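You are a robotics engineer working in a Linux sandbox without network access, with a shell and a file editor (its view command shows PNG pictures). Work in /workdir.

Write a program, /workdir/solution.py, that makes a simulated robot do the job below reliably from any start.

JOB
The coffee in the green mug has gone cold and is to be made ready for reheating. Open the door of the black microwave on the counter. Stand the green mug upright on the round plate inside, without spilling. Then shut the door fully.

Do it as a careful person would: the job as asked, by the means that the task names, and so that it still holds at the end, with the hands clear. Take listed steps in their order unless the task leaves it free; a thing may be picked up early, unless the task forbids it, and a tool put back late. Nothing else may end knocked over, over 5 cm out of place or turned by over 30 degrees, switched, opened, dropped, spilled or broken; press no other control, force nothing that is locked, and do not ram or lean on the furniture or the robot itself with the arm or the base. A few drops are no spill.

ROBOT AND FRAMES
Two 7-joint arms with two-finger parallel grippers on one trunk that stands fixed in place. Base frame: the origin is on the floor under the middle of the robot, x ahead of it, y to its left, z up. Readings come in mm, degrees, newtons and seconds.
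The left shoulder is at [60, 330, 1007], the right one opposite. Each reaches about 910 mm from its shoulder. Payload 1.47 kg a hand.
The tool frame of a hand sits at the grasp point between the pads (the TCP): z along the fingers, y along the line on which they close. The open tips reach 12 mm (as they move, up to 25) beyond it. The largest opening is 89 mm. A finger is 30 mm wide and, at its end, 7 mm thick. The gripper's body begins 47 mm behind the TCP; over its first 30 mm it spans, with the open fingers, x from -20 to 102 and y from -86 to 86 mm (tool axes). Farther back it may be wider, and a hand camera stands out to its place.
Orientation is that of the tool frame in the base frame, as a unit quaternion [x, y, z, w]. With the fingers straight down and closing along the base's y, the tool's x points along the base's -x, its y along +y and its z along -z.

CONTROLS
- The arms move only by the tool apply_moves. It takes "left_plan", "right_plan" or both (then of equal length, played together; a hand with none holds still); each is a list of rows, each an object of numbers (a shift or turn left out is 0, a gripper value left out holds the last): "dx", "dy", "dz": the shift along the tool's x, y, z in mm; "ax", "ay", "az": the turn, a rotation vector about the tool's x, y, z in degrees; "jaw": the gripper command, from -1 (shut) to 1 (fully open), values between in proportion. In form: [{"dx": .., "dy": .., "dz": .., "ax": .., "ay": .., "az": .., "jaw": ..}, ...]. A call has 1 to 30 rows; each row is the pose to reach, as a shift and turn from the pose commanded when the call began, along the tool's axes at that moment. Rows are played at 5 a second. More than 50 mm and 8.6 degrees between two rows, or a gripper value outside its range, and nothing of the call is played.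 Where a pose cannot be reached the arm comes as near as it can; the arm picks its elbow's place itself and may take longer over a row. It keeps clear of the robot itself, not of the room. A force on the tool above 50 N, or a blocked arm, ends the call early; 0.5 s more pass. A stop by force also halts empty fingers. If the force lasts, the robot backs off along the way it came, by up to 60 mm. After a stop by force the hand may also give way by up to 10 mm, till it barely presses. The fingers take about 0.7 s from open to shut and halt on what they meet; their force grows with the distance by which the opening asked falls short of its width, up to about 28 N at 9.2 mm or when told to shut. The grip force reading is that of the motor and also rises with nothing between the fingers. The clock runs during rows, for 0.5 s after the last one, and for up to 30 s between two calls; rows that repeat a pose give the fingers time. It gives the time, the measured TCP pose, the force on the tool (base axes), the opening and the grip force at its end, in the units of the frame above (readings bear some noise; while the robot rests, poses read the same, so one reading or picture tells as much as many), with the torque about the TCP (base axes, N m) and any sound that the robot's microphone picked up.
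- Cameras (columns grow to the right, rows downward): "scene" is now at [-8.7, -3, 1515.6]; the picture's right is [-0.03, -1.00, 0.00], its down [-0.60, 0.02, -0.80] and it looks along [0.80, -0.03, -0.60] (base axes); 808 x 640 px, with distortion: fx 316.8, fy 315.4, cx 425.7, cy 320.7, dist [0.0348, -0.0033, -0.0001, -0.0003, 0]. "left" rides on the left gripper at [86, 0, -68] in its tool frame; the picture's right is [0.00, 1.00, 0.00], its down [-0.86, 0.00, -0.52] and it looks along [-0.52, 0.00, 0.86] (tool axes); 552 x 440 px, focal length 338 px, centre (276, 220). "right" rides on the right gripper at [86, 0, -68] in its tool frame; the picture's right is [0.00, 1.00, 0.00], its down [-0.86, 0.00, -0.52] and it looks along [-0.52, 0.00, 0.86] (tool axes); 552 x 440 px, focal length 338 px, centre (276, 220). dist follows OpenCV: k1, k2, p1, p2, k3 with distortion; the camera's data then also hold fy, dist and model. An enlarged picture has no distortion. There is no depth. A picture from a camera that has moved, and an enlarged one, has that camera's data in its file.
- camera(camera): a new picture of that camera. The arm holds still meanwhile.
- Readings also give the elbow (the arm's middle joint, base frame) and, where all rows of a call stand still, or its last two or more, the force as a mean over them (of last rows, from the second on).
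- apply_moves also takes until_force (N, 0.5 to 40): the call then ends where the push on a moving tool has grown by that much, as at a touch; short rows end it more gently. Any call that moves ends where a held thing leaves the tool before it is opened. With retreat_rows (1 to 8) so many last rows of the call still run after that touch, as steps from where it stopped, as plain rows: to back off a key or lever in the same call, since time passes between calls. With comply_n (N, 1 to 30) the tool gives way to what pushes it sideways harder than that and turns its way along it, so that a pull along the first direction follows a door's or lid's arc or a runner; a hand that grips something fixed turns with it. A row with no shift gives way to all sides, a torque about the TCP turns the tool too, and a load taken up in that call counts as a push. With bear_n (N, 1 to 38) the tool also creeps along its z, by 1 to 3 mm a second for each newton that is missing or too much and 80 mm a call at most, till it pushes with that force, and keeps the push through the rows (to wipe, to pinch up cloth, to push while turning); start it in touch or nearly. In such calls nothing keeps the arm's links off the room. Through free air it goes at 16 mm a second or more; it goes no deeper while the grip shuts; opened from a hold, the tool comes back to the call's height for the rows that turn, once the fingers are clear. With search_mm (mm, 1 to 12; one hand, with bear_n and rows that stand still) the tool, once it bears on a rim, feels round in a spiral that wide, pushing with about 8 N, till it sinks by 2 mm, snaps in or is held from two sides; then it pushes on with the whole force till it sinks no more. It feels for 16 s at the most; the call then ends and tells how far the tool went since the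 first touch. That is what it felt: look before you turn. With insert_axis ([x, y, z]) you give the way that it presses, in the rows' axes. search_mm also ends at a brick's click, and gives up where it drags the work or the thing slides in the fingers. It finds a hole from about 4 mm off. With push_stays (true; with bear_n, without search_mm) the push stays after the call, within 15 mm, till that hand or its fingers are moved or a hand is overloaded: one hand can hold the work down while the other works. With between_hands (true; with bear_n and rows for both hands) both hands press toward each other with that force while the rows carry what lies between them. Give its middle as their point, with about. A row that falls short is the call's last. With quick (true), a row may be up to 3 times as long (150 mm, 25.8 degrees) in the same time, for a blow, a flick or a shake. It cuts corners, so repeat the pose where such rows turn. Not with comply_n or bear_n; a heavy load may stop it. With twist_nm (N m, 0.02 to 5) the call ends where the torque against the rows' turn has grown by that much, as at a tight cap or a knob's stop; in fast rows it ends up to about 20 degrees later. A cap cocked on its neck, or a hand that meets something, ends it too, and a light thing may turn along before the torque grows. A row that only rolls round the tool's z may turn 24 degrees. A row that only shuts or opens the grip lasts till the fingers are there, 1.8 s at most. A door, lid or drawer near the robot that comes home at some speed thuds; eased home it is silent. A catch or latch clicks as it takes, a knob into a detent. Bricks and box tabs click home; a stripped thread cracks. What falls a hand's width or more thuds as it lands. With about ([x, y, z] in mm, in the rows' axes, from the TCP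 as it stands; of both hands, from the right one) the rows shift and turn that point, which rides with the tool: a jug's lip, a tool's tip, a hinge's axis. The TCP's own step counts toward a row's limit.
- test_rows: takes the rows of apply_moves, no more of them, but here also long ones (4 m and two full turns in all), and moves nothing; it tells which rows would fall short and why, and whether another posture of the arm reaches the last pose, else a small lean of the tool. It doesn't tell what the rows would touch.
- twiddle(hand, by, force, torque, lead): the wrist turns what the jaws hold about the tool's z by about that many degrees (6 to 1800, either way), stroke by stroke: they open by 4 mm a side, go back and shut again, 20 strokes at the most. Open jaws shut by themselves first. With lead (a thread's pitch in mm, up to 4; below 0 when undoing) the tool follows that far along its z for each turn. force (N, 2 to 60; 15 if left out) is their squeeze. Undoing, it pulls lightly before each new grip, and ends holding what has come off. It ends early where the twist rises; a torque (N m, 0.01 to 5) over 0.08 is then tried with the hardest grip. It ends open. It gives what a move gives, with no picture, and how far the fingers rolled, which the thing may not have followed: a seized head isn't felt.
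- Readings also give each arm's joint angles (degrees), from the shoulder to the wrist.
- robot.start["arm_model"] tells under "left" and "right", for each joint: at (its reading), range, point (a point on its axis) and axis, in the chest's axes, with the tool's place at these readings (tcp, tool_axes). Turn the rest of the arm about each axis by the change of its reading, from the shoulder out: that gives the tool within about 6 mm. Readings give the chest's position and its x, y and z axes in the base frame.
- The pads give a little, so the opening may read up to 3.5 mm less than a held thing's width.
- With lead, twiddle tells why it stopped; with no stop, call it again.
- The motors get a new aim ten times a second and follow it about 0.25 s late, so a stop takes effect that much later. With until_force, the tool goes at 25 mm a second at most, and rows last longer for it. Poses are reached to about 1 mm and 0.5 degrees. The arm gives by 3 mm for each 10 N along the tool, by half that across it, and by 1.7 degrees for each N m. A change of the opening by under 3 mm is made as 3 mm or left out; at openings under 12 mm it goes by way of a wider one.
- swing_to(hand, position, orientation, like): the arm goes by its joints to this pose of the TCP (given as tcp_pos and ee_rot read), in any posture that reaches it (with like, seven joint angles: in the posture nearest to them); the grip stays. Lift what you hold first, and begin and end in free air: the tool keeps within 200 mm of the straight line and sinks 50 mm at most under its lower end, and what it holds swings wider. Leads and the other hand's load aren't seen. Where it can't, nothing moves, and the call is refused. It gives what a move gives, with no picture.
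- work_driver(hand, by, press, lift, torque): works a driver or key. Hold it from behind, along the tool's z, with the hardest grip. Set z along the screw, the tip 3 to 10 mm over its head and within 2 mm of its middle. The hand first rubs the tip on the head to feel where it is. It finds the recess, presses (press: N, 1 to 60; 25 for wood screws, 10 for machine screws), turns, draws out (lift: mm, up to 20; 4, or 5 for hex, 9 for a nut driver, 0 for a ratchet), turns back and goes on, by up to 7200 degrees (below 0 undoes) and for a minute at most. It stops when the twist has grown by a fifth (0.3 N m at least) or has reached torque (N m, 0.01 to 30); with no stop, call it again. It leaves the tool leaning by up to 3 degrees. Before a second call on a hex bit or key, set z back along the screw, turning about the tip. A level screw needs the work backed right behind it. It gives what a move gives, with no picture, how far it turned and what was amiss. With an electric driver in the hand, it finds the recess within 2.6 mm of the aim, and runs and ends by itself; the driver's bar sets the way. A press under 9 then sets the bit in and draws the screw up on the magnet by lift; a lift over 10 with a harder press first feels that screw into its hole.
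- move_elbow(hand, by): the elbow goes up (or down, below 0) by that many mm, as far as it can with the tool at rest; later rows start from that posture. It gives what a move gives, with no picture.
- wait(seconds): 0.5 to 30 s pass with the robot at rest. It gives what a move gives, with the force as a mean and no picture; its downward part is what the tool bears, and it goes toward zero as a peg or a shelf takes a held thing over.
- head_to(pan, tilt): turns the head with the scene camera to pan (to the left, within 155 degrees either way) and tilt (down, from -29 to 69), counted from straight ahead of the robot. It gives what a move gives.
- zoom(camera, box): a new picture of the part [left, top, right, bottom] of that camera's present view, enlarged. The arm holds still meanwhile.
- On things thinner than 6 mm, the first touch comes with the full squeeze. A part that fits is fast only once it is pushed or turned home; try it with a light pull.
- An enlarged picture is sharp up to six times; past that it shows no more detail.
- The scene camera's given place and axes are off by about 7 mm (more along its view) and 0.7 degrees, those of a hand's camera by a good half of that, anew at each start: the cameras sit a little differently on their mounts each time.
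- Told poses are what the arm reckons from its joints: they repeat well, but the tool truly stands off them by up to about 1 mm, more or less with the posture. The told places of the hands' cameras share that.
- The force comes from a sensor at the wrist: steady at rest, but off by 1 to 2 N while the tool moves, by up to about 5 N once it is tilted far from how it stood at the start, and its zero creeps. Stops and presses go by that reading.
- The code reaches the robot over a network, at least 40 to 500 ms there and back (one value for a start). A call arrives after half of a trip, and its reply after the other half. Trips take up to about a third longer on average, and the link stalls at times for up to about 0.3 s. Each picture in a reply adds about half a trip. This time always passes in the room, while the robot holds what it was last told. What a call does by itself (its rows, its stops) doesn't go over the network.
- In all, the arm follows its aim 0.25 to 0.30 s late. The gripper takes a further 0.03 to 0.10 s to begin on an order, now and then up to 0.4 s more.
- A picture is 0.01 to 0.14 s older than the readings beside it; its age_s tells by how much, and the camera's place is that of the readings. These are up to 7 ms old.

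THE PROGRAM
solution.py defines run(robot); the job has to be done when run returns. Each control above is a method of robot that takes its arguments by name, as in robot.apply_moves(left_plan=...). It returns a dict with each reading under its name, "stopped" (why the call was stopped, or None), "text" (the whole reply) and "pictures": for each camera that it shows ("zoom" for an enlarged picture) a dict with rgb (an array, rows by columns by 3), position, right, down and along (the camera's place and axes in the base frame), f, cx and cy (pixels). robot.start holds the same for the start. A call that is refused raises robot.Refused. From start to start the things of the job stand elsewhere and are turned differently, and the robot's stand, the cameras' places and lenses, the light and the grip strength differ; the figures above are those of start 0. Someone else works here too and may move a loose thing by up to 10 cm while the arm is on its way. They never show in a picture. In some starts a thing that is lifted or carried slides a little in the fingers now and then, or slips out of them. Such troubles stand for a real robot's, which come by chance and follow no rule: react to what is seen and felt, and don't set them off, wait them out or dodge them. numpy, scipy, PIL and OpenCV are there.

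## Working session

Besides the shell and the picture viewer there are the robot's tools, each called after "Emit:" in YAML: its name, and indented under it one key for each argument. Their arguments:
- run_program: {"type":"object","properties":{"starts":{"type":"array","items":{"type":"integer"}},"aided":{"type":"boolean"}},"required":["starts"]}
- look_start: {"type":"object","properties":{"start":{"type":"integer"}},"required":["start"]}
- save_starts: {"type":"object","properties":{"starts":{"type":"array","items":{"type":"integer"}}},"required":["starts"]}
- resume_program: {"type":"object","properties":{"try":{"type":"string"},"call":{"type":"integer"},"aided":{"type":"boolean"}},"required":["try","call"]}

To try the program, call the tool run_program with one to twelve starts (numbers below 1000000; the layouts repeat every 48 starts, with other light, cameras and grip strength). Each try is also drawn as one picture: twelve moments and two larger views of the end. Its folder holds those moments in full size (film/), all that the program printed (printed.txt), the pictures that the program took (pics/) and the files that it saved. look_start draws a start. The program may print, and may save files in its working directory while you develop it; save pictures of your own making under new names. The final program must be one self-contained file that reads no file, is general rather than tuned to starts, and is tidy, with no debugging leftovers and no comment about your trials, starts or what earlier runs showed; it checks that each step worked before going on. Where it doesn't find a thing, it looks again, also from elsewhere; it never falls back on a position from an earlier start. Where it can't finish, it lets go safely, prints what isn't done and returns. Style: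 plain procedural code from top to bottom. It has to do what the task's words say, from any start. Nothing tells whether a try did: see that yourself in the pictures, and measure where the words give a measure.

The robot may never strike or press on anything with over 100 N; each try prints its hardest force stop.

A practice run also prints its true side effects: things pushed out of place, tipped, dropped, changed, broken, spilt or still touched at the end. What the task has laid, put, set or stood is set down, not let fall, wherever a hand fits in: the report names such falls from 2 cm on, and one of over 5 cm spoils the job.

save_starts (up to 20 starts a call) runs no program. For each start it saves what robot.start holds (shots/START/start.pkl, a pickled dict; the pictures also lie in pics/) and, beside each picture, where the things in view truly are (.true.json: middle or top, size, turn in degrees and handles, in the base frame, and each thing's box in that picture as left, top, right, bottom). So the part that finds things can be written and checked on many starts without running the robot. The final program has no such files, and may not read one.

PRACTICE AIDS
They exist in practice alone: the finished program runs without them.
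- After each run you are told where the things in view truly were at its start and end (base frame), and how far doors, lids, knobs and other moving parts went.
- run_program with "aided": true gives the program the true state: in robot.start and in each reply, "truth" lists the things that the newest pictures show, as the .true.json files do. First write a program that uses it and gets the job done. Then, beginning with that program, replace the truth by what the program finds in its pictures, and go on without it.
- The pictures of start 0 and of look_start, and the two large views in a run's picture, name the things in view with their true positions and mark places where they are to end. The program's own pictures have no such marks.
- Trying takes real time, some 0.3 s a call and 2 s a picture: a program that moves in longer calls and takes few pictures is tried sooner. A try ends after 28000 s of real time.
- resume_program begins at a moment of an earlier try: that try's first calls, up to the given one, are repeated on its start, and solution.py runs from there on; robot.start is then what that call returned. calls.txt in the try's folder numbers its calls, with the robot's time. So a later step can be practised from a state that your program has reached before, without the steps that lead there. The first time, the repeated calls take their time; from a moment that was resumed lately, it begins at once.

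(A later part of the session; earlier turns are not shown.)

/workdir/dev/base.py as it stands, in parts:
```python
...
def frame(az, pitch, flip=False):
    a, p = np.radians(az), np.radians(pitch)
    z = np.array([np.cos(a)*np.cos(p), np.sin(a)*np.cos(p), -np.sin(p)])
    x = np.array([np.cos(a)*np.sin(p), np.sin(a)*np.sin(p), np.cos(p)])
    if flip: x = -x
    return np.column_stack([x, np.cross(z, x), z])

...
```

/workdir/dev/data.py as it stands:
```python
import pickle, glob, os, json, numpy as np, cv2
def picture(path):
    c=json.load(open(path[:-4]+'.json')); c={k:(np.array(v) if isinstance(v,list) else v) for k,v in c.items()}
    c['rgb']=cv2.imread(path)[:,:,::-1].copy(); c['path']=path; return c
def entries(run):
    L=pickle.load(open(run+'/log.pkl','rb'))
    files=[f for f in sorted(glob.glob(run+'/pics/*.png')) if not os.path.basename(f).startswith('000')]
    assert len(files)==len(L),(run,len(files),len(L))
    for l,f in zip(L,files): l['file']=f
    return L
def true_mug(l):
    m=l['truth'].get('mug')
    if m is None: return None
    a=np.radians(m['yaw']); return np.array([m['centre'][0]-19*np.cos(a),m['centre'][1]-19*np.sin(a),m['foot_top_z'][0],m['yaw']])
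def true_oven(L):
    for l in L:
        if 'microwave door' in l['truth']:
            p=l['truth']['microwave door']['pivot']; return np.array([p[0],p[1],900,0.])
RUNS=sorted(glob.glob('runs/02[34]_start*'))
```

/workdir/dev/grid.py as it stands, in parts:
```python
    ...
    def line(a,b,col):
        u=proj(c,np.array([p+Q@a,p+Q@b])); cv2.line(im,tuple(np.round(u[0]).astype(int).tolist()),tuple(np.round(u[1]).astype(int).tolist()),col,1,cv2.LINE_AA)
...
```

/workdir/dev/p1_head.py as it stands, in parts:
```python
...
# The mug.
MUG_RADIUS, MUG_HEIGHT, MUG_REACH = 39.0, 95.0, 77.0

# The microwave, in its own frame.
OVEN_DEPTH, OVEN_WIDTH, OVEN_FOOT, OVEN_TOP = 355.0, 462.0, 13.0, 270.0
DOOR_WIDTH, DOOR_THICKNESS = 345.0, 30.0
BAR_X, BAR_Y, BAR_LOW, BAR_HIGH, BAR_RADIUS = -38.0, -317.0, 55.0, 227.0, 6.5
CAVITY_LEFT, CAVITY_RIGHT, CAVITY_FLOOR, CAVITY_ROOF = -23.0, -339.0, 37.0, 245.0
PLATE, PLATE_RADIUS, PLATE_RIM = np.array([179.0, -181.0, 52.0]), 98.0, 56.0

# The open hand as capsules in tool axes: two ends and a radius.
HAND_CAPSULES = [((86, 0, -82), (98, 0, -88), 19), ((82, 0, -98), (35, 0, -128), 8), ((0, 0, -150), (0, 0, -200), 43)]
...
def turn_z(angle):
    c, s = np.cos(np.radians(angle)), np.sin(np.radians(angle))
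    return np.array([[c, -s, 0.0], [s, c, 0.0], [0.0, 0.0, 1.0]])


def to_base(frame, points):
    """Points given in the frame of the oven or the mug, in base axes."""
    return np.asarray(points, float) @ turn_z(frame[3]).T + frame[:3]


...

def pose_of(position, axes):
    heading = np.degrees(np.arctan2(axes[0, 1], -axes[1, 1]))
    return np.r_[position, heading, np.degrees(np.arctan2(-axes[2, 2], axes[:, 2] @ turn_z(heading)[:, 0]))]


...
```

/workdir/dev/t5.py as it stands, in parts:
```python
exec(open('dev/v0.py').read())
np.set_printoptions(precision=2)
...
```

View /workdir/dev/m1.png

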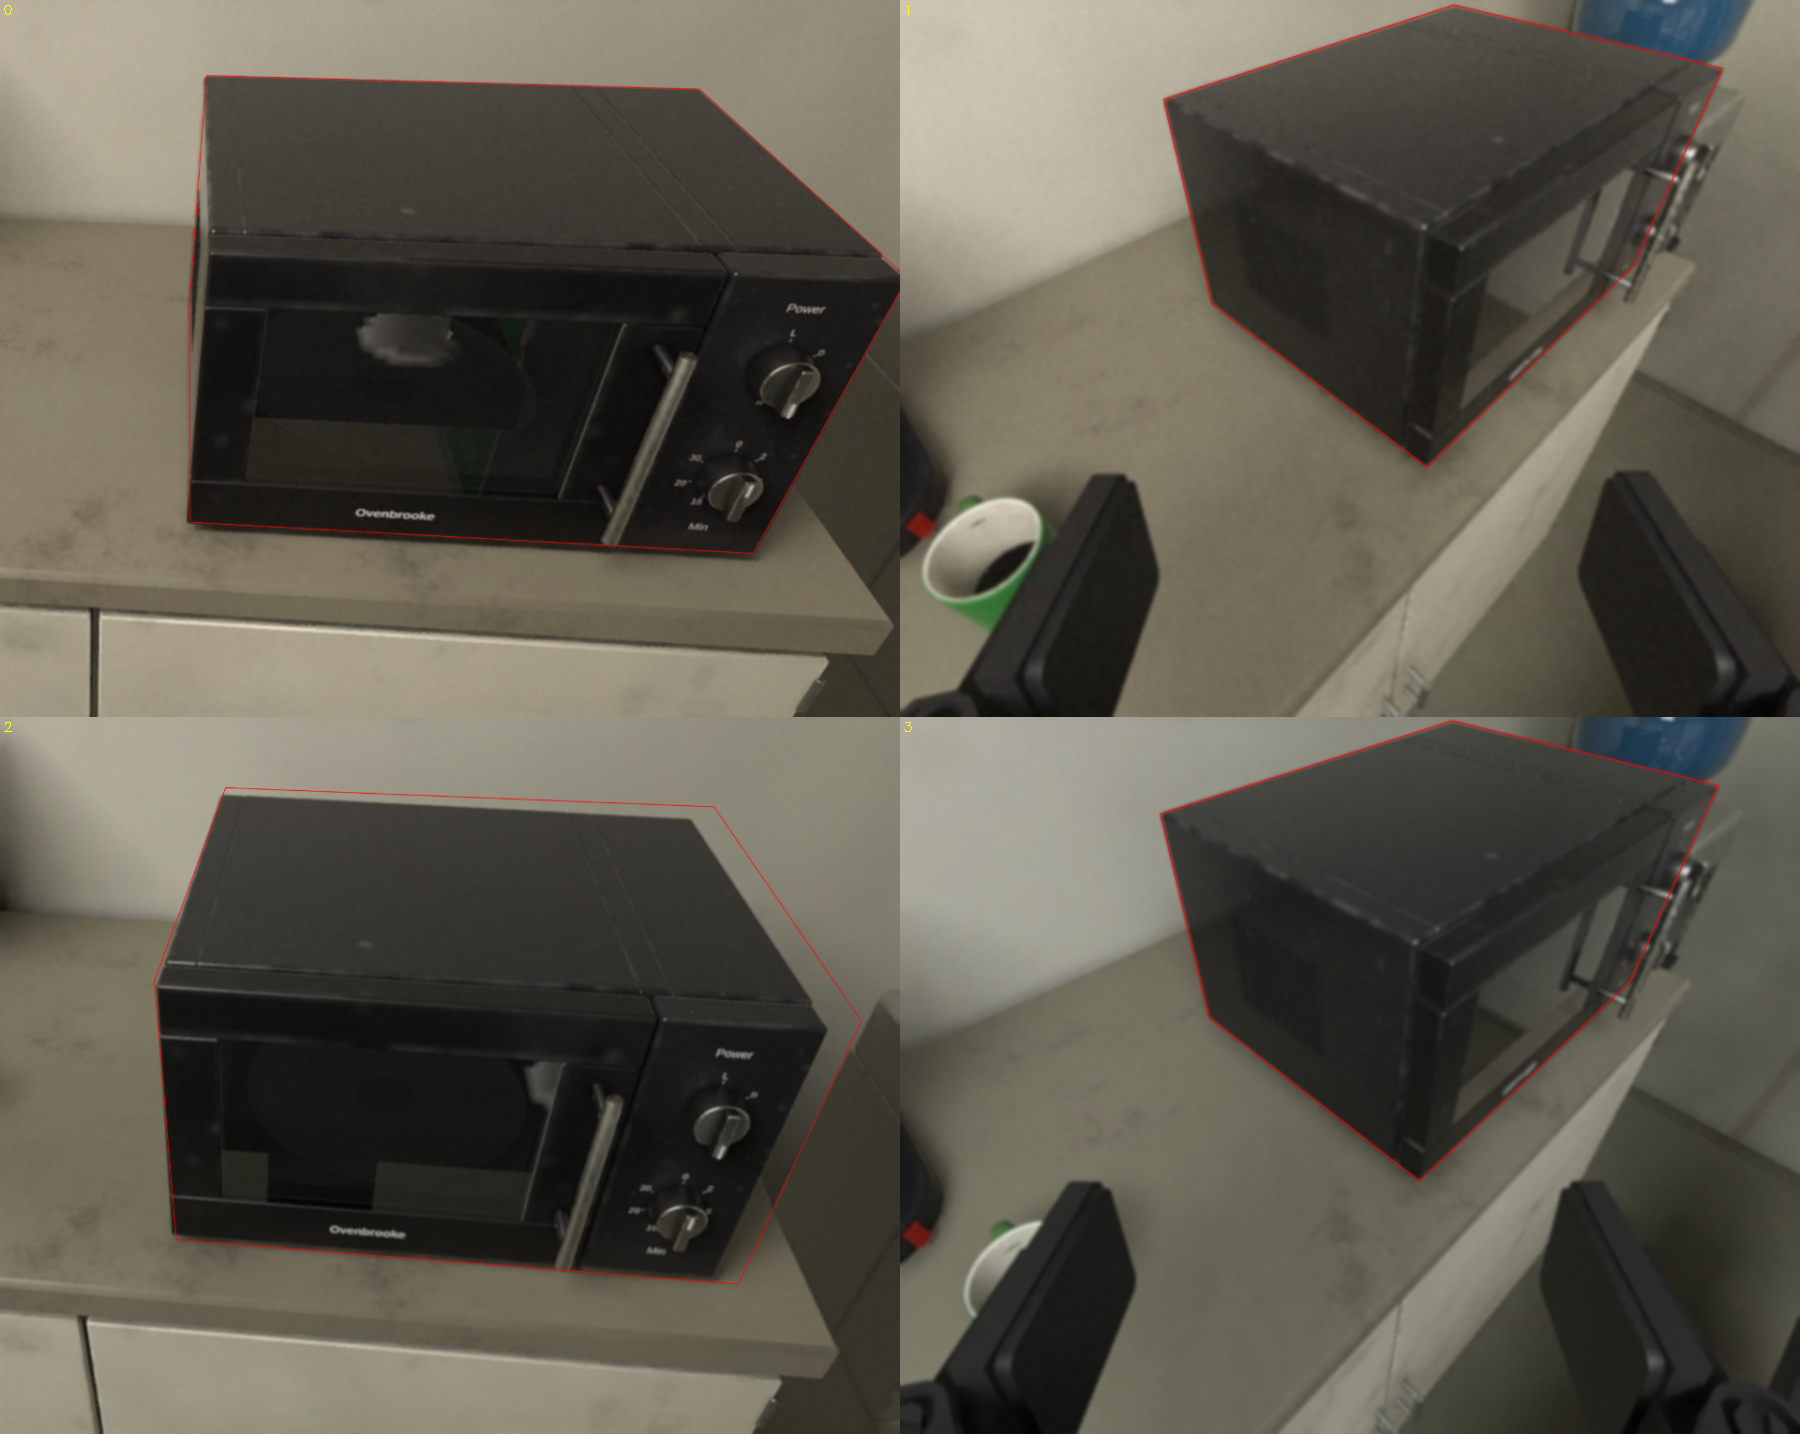

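```bash
cd /workdir
cat > dev/p3a_fit.py <<'E'
# ---------------------------------------------------------------- pictures

def ramp(values, low, high):
    return np.clip((values - low) / (high - low), 0, 1)


def plain_view(picture):
    """A picture without distortion, as maps of how bright, dark, green and colourful it is, with its camera's data."""
    rgb, f, cx, cy = np.asarray(picture["rgb"]), picture["f"], picture["cx"], picture["cy"]
    if picture.get("dist") is not None:
        lens, plain = (np.array([[f, 0, cx], [0, fy, cy], [0, 0, 1.0]]) for fy in (picture.get("fy", f), f))
        rgb = cv2.undistort(rgb, lens, np.array(picture["dist"], float), None, plain)
    rgb = cv2.GaussianBlur(rgb.astype(np.float32), (0, 0), 0.8)
    colours = rgb[::4, ::4].reshape(-1, 3)
    white = np.median(colours[colours.min(axis=1) >= np.percentile(colours.min(axis=1), 70)], axis=0) + 1
    red, green, blue = np.moveaxis(rgb / white, 2, 0)
    most, least = np.max([red, green, blue], axis=0), np.min([red, green, blue], axis=0)
    return {"grey": (red + green + blue) / 3, "dark": 1 - ramp(most, 0.2, 0.4), "colour": (most - least) / (most + 0.15),
            "green": ramp((green - np.maximum(red, blue)) / (green + 0.15), 0.08, 0.26), "free": np.ones_like(most),
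            "position": np.array(picture["position"], float), "f": f, "centre": np.array([cx, cy]), "size": np.array(rgb.shape[1::-1]),
            "axes": np.array([picture["right"], picture["down"], picture["along"]], float)}


def corrected(view, error):
    """The view with its camera shifted and turned by the error of its mount, given in the camera's axes."""
    turn = Rotation.from_rotvec(error[3:], degrees=True).as_matrix()
    return {**view, "position": view["position"] + error[:3] @ view["axes"], "axes": turn.T @ view["axes"]}


def project(view, points):
    local = (np.asarray(points) - view["position"]) @ view["axes"].T
    return view["centre"] + view["f"] * local[..., :2] / np.maximum(local[..., 2:], 1)


def rays(view, pixels):
    directions = np.column_stack([(pixels - view["centre"]) / view["f"], np.ones(len(pixels))]) @ view["axes"]
    return directions / np.linalg.norm(directions, axis=1, keepdims=True)


def sample(image, pixels):
    return ndimage.map_coordinates(image, [pixels[..., 1], pixels[..., 0]], order=1, mode="nearest")


def box_corners(low, high):
    return np.array(np.meshgrid(*zip(low, high)), float).reshape(3, -1).T


def cover(view, points):
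    """Mark the part of the picture that a solid with these corners hides."""
    cv2.fillConvexPoly(view["free"], cv2.convexHull(np.clip(project(view, points), -9000, 9000).astype(np.int32)), 0)


def frame_of(view, middle, half):
    """The corners of the part of the picture that reaches so far round a point."""
    corners = project(view, middle + half * np.vstack([view["axes"][:2], -view["axes"][:2]]))
    return np.clip([corners.min(axis=0), corners.max(axis=0)], 0, view["size"] - 1)


# ---------------------------------------------------------------- fitting dark outlines

def outline_of(view, frame, corners):
    """The edges, clockwise in this view, that make the outline of a solid with these corners in that frame."""
    ring = cv2.convexHull(project(view, to_base(frame, corners)).astype(np.float32), returnPoints=False).ravel()
    return corners[np.column_stack([ring, np.roll(ring, -1)])]


def edge_points(edges):
    """Pixels along each edge, and the outward direction at each."""
    start, run = edges[..., :1, :], edges[..., 1:, :] - edges[..., :1, :]
    outward = run[..., ::-1] * [1, -1] / (np.linalg.norm(run, axis=-1, keepdims=True) + 1e-6)
    return np.broadcast_arrays(start + run * np.linspace(0.08, 0.92, 24)[:, None], outward)


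def rise(image, points, outward, width):
    return sample(image, points + width * outward) - sample(image, points - width * outward)


def fit_outline(view, edges_of, spread):
    """The changes, of about that spread, that lay edges on a dark thing's outline; and the share of them that is found."""
    changes = np.zeros(len(spread))
    for reach in (28, 18, 10, 6, 3, 3):
        points, outward = (part.reshape(-1, 2) for part in edge_points(edges_of(changes)))
        shifts = np.arange(-reach, reach, 0.25)
        probes = points[:, None] + shifts[:, None] * outward[:, None]
        strength = rise(view["grey"], probes, outward[:, None], 1.5) * (sample(view["grey"], probes - 4 * outward[:, None]) < 0.5)
        marks, misses = probes[np.arange(len(probes)), strength.argmax(axis=1)], shifts[strength.argmax(axis=1)]
        weights = ramp(strength.max(axis=1), 0.04, 0.15)
        changes = optimize.least_squares(
            lambda c: np.r_[weights * ((edge_points(edges_of(c))[0].reshape(-1, 2) - marks) * outward).sum(axis=1) / 2, c / spread],
            changes, x_scale=spread, loss="cauchy", f_scale=max(reach / 8, 1), max_nfev=15).x
    return changes, np.mean(weights * (np.abs(misses) < 2))


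def spot_oven(view):
    """Roughly, the pose on the counter at which the oven's outline best parts dark from bright."""
    image, best = cv2.GaussianBlur(view["dark"], (0, 0), 3), []
    places = np.stack(np.meshgrid(np.arange(400, 900, 15), np.arange(-450, 600, 15), [COUNTER_HEIGHT]), axis=-1).reshape(-1, 3)
    edges = outline_of(view, np.array([600, -50, COUNTER_HEIGHT, 0]), OVEN_CORNERS)
    for heading in (-16, -8, 0, 8, 16):
        points, outward = edge_points(project(view, places[:, None, None] + edges @ turn_z(heading).T))
        scores = -rise(image, points[:, :, ::3], outward[:, :, ::3], 5).mean(axis=(1, 2))
        best.append((scores.max(), *places[scores.argmax()], heading))
    return np.array(max(best)[1:], float)


def fit_oven(view, oven, mount):
    """The oven's pose, near the given one, for a camera whose mount is off by about so much; None if its outline is not there."""
    edges = outline_of(view, oven, OVEN_CORNERS)
    changes, found = fit_outline(view, lambda c: project(corrected(view, c[4:]), to_base(oven + c[:4], edges)), np.r_[30, 30, 0.1, 4, mount])
    return oven + changes[:4] if found > 0.5 else None


def fit_mount(view, edges, mount):
    """The error of a camera's mount, by edges whose true place is known; None if they are not there."""
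    error, found = fit_outline(view, lambda c: project(corrected(view, c), edges), mount)
    return error if found > 0.5 else None
E
cat > dev/v0.py <<'E'
import os; os.environ['OMP_NUM_THREADS']=os.environ['OPENBLAS_NUM_THREADS']='1'
import sys, time; sys.path.insert(0,'dev')
from data import *; from mont import mont
exec(open('dev/p1_head.py').read())
np.set_printoptions(precision=1,suppress=True,linewidth=170)
exec(open('dev/p3a_fit.py').read())
def view(l):
    p=picture(l['file'] if isinstance(l,dict) else l); v=plain_view(p); v['rgb']=p['rgb']; return v
def draw(v,edges,k=1,im=None):
    if im is None: im=cv2.resize(v['rgb'][:,:,::-1].astype(np.uint8),None,fx=k,fy=k)
    for a,b in np.clip((project(v,edges)+.5)*k-.5,-9000,9000): cv2.line(im,tuple((a*16).astype(int).tolist()),tuple((b*16).astype(int).tolist()),(0,0,255),1,cv2.LINE_AA,4)
    return im
def tool(l,h): return Rotation.from_quat(l['now'][h+'_ee_rot']).as_matrix(), np.array(l['now'][h+'_tcp_pos'])
def offset(l,h='left'):
    R,t=tool(l,h); return fit_mount(view(l),FINGER_EDGES@R.T+t,HAND_MOUNT)
E
python3 - <<'E'
def sub(f,a,b):
    s=open(f).read(); assert s.count(a)==1,(f,a,s.count(a)); open(f,'w').write(s.replace(a,b))
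sub('/workdir/dev/p1_head.py','''MUG_RADIUS, MUG_HEIGHT, MUG_REACH = 39.0, 95.0, 77.0
''','''MUG_RADIUS, MUG_HEIGHT, MUG_REACH = 39.0, 95.0, 77.0
MOUTH_RADIUS, COFFEE_RADIUS, COFFEE_LEVEL, HANDLE_RADIUS = 38.3, 34.5, 31.5, 5.0
HANDLE_BENDS = np.array([(41, 0, 72), (44, 0, 79), (53.5, 0, 81), (61.5, 0, 77.5), (69, 0, 69), (72.5, 0, 57.5),
                         (71, 0, 46), (66, 0, 36), (60, 0, 27), (53, 0, 20), (45, 0, 16.5), (40, 0, 12)])
HANDLE_LINE = np.linspace(HANDLE_BENDS[:-1], HANDLE_BENDS[1:], 3, endpoint=False).reshape(-1, 3)
''')
sub('/workdir/dev/p1_head.py','''# The open hand as capsules''','''OVEN_CORNERS = np.array([(x, y, z) for x in (0, OVEN_DEPTH) for y in (-OVEN_WIDTH, 0) for z in (OVEN_FOOT, OVEN_TOP)])

# The counter's height, and its front edge in the oven's frame.
COUNTER_HEIGHT, COUNTER_EDGE = 900.0, -55.0

# How far a camera's mount may be off: shifts and turns in its own axes.
HEAD_MOUNT, HAND_MOUNT, CHECKED_MOUNT = (np.array([s, s, 1.6 * s, t, t, t]) for s, t in ((5, 0.5), (3, 0.25), (0.7, 0.25)))

# The outline of the open fingers as their own camera sees it, in tool axes.
FINGER_EDGES = np.array([[(15, 51.7, 0), (15, 51.7, 11.7)], [(15, 51.7, 11.7), (15, 47, 11.7)],
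                         [(13, 44.4, 12), (-12, 44.4, 12)], [(-14.6, 44.4, 9), (-14.6, 44.4, -12)]])
FINGER_EDGES = np.vstack([FINGER_EDGES * [1, -1, 1], FINGER_EDGES[:, ::-1]])

# The open hand as capsules''')
sub('/workdir/dev/p1_head.py','''98.0, 56.0

OVEN_CORNERS''','''98.0, 56.0
OVEN_CORNERS''')
E
cat > dev/t6.py <<'E'
exec(open('dev/v0.py').read())
S=[]
for run in RUNS:
    L=entries(run); a,b=offset(L[2]),offset(L[4]); o=true_oven(L)
    if a is None or b is None: print(run,a,b)
    off=np.mean([x for x in (a,b) if x is not None],0)
    S.append((run[5:],o,view(L[0]),view(L[1]),corrected(view(L[4]),off)))
# calibrate box: per-picture camera nuisance, shared dims
def marks(v,o,C,mount):
    E=outline_of(v,o,C); e,f=fit_outline(v,lambda c:project(corrected(v,c),to_base(o,E)),mount)
    p,n=(x.reshape(-1,2) for x in edge_points(project(corrected(v,e),to_base(o,E)))); sh=np.arange(-4,4,.1); pr=p[:,None]+sh[:,None]*n[:,None]; st=rise(v['grey'],pr,n[:,None],1.5)
    ring=np.array([[np.abs(C-q).sum(1).argmin() for q in ed] for ed in E])
    return e,pr[np.arange(len(p)),st.argmax(1)],n,ramp(st.max(1),.04,.15),ring
def corners(d): return np.array([(x,y,z) for x in d[0:2] for y in d[2:4] for z in d[4:6]])
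d=np.array([0,355,-462,0,13,270.])
for it in range(3):
    T=[(v,s[1],m,*marks(v,s[1],corners(d),m)) for s in S for v,m in ((s[3],HEAD_MOUNT),(s[4],CHECKED_MOUNT))]
    def f(x):
        r=[]
        for k,(v,o,m,e,mk,n,w,ring) in enumerate(T):
            c=x[6+6*k:12+6*k]; r+=[w*((edge_points(project(corrected(v,c),to_base(o,corners(x)[ring])))[0].reshape(-1,2)-mk)*n).sum(1)/2,c/m]
        return np.concatenate(r)
    r=optimize.least_squares(f,np.r_[d,np.concatenate([t[3] for t in T])],loss='soft_l1',max_nfev=6); d=r.x[:6]; e=r.x[6:].reshape(-1,2,6); print(d,r.cost); print((e.mean(0)*[1,1,1,10,10,10]),(e.std(0)*[1,1,1,10,10,10]))
E
time python3 dev/t6.py
```

```text
[   5.7  358.6 -453.2    0.7   10.8  267.8] 412.4082447340651
[[ 2.3 -3.1  4.5 -1.8 -0.  -2.7]
 [ 0.   0.1  2.1  1.3 -3.8 -0.9]] [[3.1 2.  9.1 3.5 4.1 4.5]
 [0.  0.1 1.2 1.6 1.1 0.7]]
[   6.3  361.2 -454.2    1.     9.7  267.6] 356.6635337712297
[[ 2.7 -1.7  3.1 -0.9 -0.5 -2.9]
 [-0.   0.  -0.1  1.  -4.6 -1.1]] [[3.1 1.8 9.  3.5 4.  4.4]
 [0.1 0.1 0.6 1.6 1.1 0.7]]
[   7.1  362.6 -454.7    1.1    9.3  267.6] 364.2944943293721
[[ 2.7 -1.8  2.9 -0.8 -0.5 -2.9]
 [-0.   0.  -0.1  1.2 -5.3 -1.1]] [[3.1 1.9 9.  3.5 4.  4.5]
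 [0.  0.1 0.6 1.6 1.1 0.6]]
real	0m12.143s
user	0m11.556s
sys	0m0.470s
```

```bash
cd /workdir; python3 - <<'E'
s=open('dev/t6.py').read()
s=s.replace("        return np.concatenate(r)\n","        e=x[6:].reshape(-1,2,6).mean(0); r+=[e[0]/HEAD_MOUNT*4]+[e[1]/CHECKED_MOUNT*5]*12\n        return np.concatenate(r)\n")
s=s.replace("max_nfev=6)","max_nfev=25,x_scale='jac')")
s+='''
res=[]
for k,(v,o,m,e0,mk,n,w,ring) in enumerate(T):
    if k%2: res.append(np.median(((edge_points(project(corrected(v,e[k//2,1]),to_base(o,corners(d)[ring])))[0].reshape(-1,2)-mk)*n).sum(1).reshape(-1,24),axis=1))
print(corners(d)[ring].round()); print(np.mean(res,0),np.std(res,0))
OVEN_CORNERS=corners(d); A=[]
for n,o,v0,v1,v2 in S:
    t=time.time(); a=spot_oven(v0); t1=time.time()-t; b=fit_oven(v0,a,HEAD_MOUNT); c=fit_oven(v1,b,HEAD_MOUNT); g=fit_oven(v2,c,CHECKED_MOUNT); print(n,a-o,b-o,c-o,g-o,round(t1,1),round(time.time()-t,1)); A.append([b-o,c-o,g-o])
print(np.mean(A,0),np.std(A,0))
'''
open('dev/t6.py','w').write(s)
E
time python3 dev/t6.py
```

```text
[  -0.2  351.1 -450.7    0.5   13.6  269. ] 420.23918786115064
[[ 2.4 -0.6  3.1 -1.4 -0.4 -2.6]
 [-0.   0.  -0.   0.  -0.2 -0.1]] [[3.2 1.9 9.1 3.6 4.  4.5]
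 [0.1 0.1 0.7 1.6 1.  0.7]]
[  -0.   351.2 -450.7    0.4   13.3  269. ] 351.6815834615585
[[ 2.3 -0.4  3.4 -1.3 -0.3 -2.7]
 [-0.   0.  -0.   0.  -0.2 -0.1]] [[3.1 1.9 9.1 3.5 4.  4.5]
 [0.1 0.1 0.6 1.6 1.  0.7]]
[  -0.   351.2 -450.8    0.4   13.3  268.9] 347.68971783591894
[[ 2.3 -0.4  3.4 -1.3 -0.3 -2.7]
 [-0.   0.  -0.   0.  -0.2 -0.1]] [[3.1 1.9 9.1 3.5 4.  4.5]
 [0.1 0.1 0.6 1.6 1.  0.7]]
[[[  -0. -451.  269.]
  [  -0. -451.   13.]]

 [[  -0. -451.   13.]
  [  -0.    0.   13.]]

 [[  -0.    0.   13.]
  [ 351.    0.   13.]]

 [[ 351.    0.   13.]
  [ 351.    0.  269.]]

 [[ 351.    0.  269.]
  [ 351. -451.  269.]]

 [[ 351. -451.  269.]
  [  -0. -451.  269.]]]
[-1.3  0.7  0.2 -0.3  0.3  0.2] [1.  0.2 0.1 0.1 0.1 0.2]
023_start0 [-9. -8.  0.  0.] [-6.5 -3.3  0.  -0.6] [-8.8 -2.9  0.   0. ] [ 1.7 -0.9 -0.   0.2] 0.1 0.2
023_start4 [-14.  22.   0.   0.] [ 7.4  6.5 -0.   0.4] [ 2.   4.6 -0.   0.5] [ 1.9  0.6 -0.  -0.2] 0.1 0.2
024_start1 [-14.   2.   0.   0.] [-7.1  3.  -0.   0. ] [-6.2  3.  -0.   0.1] [ 1.7  2.2  0.  -0.4] 0.1 0.2
024_start16 [-4.  7.  0.  0.] [11.7 -3.5 -0.  -0.5] [ 5.9 -3.8 -0.  -0.5] [ 0.8  0.2 -0.  -0.2] 0.1 0.2
024_start27 [-14.  -3.   0.   0.] [ 2.2 -9.9  0.  -1.2] [ -0.6 -10.9   0.   -1.1] [ 3.2 -0.5 -0.  -0.4] 0.1 0.2
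024_start28 [ 1. 12.  0.  0.] [-1.5  9.6  0.   0.4] [-5.1  8.6  0.   0.7] [-1.4 -0.9  0.   0.2] 0.1 0.2
024_start3 [-34. -18.   0.   8.] [32.5  4.7  0.   3.1] [ 6.7  2.8  0.  -0.1] [ 0.7  0.4  0.  -0.1] 0.1 0.3
024_start37 [-4. 12.  0.  0.] [ 3.3 -3.2 -0.  -0.4] [-0.8 -4.7 -0.  -0.5] [ 6.   2.8 -0.  -0.4] 0.1 0.3
024_start42 [21. 57.  0.  0.] [ 0.6 10.2  0.   0.1] [-3.8  9.   0.   0.1] [ 3.   3.1  0.  -0.4] 0.1 0.3
024_start43 [-64.  -8.   0.   8.] [-4.2 -2.2  0.  -0.8] [-5.4 -3.   0.  -0.6] [ 4.1  1.4  0.  -0.6] 0.1 0.3
024_start5 [1. 2. 0. 0.] [-12.    5.2   0.   -0.5] [-7.8  6.5  0.  -0.3] [ 2.6  0.   0.  -0.3] 0.1 0.2
024_start6 [-44. -18.   0.   8.] [-46.   -3.9   0.    4.4] [-3.3 -1.4  0.  -0.6] [ 2.7 -0.2  0.  -0.5] 0.1 0.3
024_start7 [16. 12.  0.  0.] [11.1 13.5  0.   0.2] [ 5.  12.6 -0.   0.4] [ 4.4  2.3  0.  -0.4] 0.1 0.2
024_start9 [-4.  2.  0.  0.] [ 0.3 -0.6  0.  -0.5] [-2.  -1.2  0.  -0.3] [ 0.5 -1.1  0.   0.1] 0.1 0.2
[[-0.6  1.9  0.   0.3]
 [-1.7  1.4  0.  -0.2]
 [ 2.3  0.7  0.  -0.2]] [[16.4  6.5  0.   1.5]
 [ 4.8  6.2  0.   0.5]
 [ 1.8  1.4  0.   0.2]]
real	0m23.077s
user	0m22.523s
sys	0m0.448s
```

```bash
cd /workdir; python3 - <<'E'
def sub(f,a,b):
    s=open(f).read(); assert s.count(a)==1,(f,a,s.count(a)); open(f,'w').write(s.replace(a,b))
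sub('dev/p1_head.py','OVEN_DEPTH, OVEN_WIDTH, OVEN_FOOT, OVEN_TOP = 355.0, 462.0, 13.0, 270.0','OVEN_DEPTH, OVEN_WIDTH, OVEN_FOOT, OVEN_TOP = 351.0, 452.0, 13.0, 270.0')
sub('dev/p1_head.py','for z in (OVEN_FOOT, OVEN_TOP)])','for z in (OVEN_FOOT, OVEN_TOP - 1)])')
sub('dev/p3a_fit.py','(0, 0), 3), []','(0, 0), 5), []')
sub('dev/p3a_fit.py','outward[:, :, ::3], 5).mean(axis=(1, 2))','outward[:, :, ::3], 8).mean(axis=(1, 2)) - abs(heading) / 300')
E
cat > dev/t7.py <<'E'
exec(open('dev/v0.py').read())
S=[]
for run in RUNS:
    L=entries(run); a,b=offset(L[2]),offset(L[4]); o=true_oven(L)
    S.append((run[5:],o,view(L[0]),view(L[1]),corrected(view(L[4]),(a+b)/2)))
for n,o,v0,v1,v2 in S:
    a=spot_oven(v0); b=fit_oven(v0,a,HEAD_MOUNT); print(a-o,b-o,end=' ; ')
print()
def run(C,keep,mount=CHECKED_MOUNT):
    A=[]
    for n,o,v0,v1,v in S:
        E=outline_of(v,o,C); E=E[[i for i,e in enumerate(E) if keep(e)]]; o1=o+[5,-6,0,.4]
        c,f=fit_outline(v,lambda c:project(corrected(v,c[4:]),to_base(o1+c[:4],E)),np.r_[30,30,.1,4,mount]); A.append(np.r_[o1+c[:4]-o,f*10])
    return np.array(A)
allk=lambda e:True; nov=lambda e: not (e[:,1]<-400).all() or (e[:,2]>200).all()
for k in (allk,nov):
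  for m in (CHECKED_MOUNT,CHECKED_MOUNT*[1,1,1,.6,.6,.6]):
    A=run(OVEN_CORNERS,k,m); print(A.mean(0),(A.std(0)*10),np.abs(A).max(0))
def corners(d): return np.array([(x,y,z) for x in d[0:2] for y in d[2:4] for z in d[4:6]])
d=np.array([0,351,-452,0,13,269.]); b=run(corners(d),nov).mean(0)
for i in range(6): print(i,(run(corners(d+2*np.eye(6)[i]),nov).mean(0)-b)*[1,1,1,10,1])
E
python3 dev/t7.py
```

```text
[-9. -8.  0.  0.] [-5.8 -2.9  0.  -0.6] ; [-14.  22.   0.   0.] [ 6.8  7.  -0.   0.5] ; [-14.   2.   0.   0.] [-6.7  3.3 -0.   0.1] ; [-4.  7.  0.  0.] [12.3 -3.  -0.  -0.5] ; [-14.  -3.   0.   0.] [ 2.5 -9.8  0.  -1.1] ; [-14.  27.   0.   0.] [-2.1 10.7  0.   0.5] ; [-4. 12.  0.  0.] [ 8.3  2.8  0.  -0.1] ; [-19.  12.   0.   0.] [ 2.4 -2.8 -0.  -0.4] ; [-24. -18.   0.   8.] [21.4 15.8  0.   2.6] ; [-19.   7.   0.   0.] [-3.9 -0.8  0.  -0.8] ; [1. 2. 0. 0.] [-12.8   5.4   0.   -0.5] ; [ 1. -3.  0.  0.] [ 2.1 -0.4  0.  -0.8] ; [ 1. 27.  0.  0.] [10.6 14.6 -0.   0.3] ; [-4.  2.  0.  0.] [ 0.6 -0.5  0.  -0.4] ; 
[ 2.4  0.7  0.  -0.2  6.6] [17.5 13.3  0.   2.2  8.5] [6.1 3.4 0.  0.4 8. ]
[ 2.   0.4  0.  -0.2  6.6] [17.8 12.3  0.   2.2  8.3] [6.1 2.7 0.  0.4 7.9]
[ 2.1 -0.6  0.   0.   7.4] [15.   7.6  0.   1.1  9.4] [5.2 2.  0.  0.2 8.5]
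[ 1.9 -0.7 -0.   0.   7.3] [15.7  8.3  0.   1.1  9.5] [5.4 2.1 0.  0.2 8.5]
0 [-2.6  0.6  0.   0.7 -0. ]
1 [ 0.6 -0.6 -0.  -0.8  0. ]
2 [ 0.   0.3 -0.  -0.2  0. ]
3 [-0.  -2.3  0.   0.3 -0. ]
4 [-0.9  1.  -0.  -0.6  0. ]
5 [ 1.5 -1.3 -0.   0.6  0. ]
```

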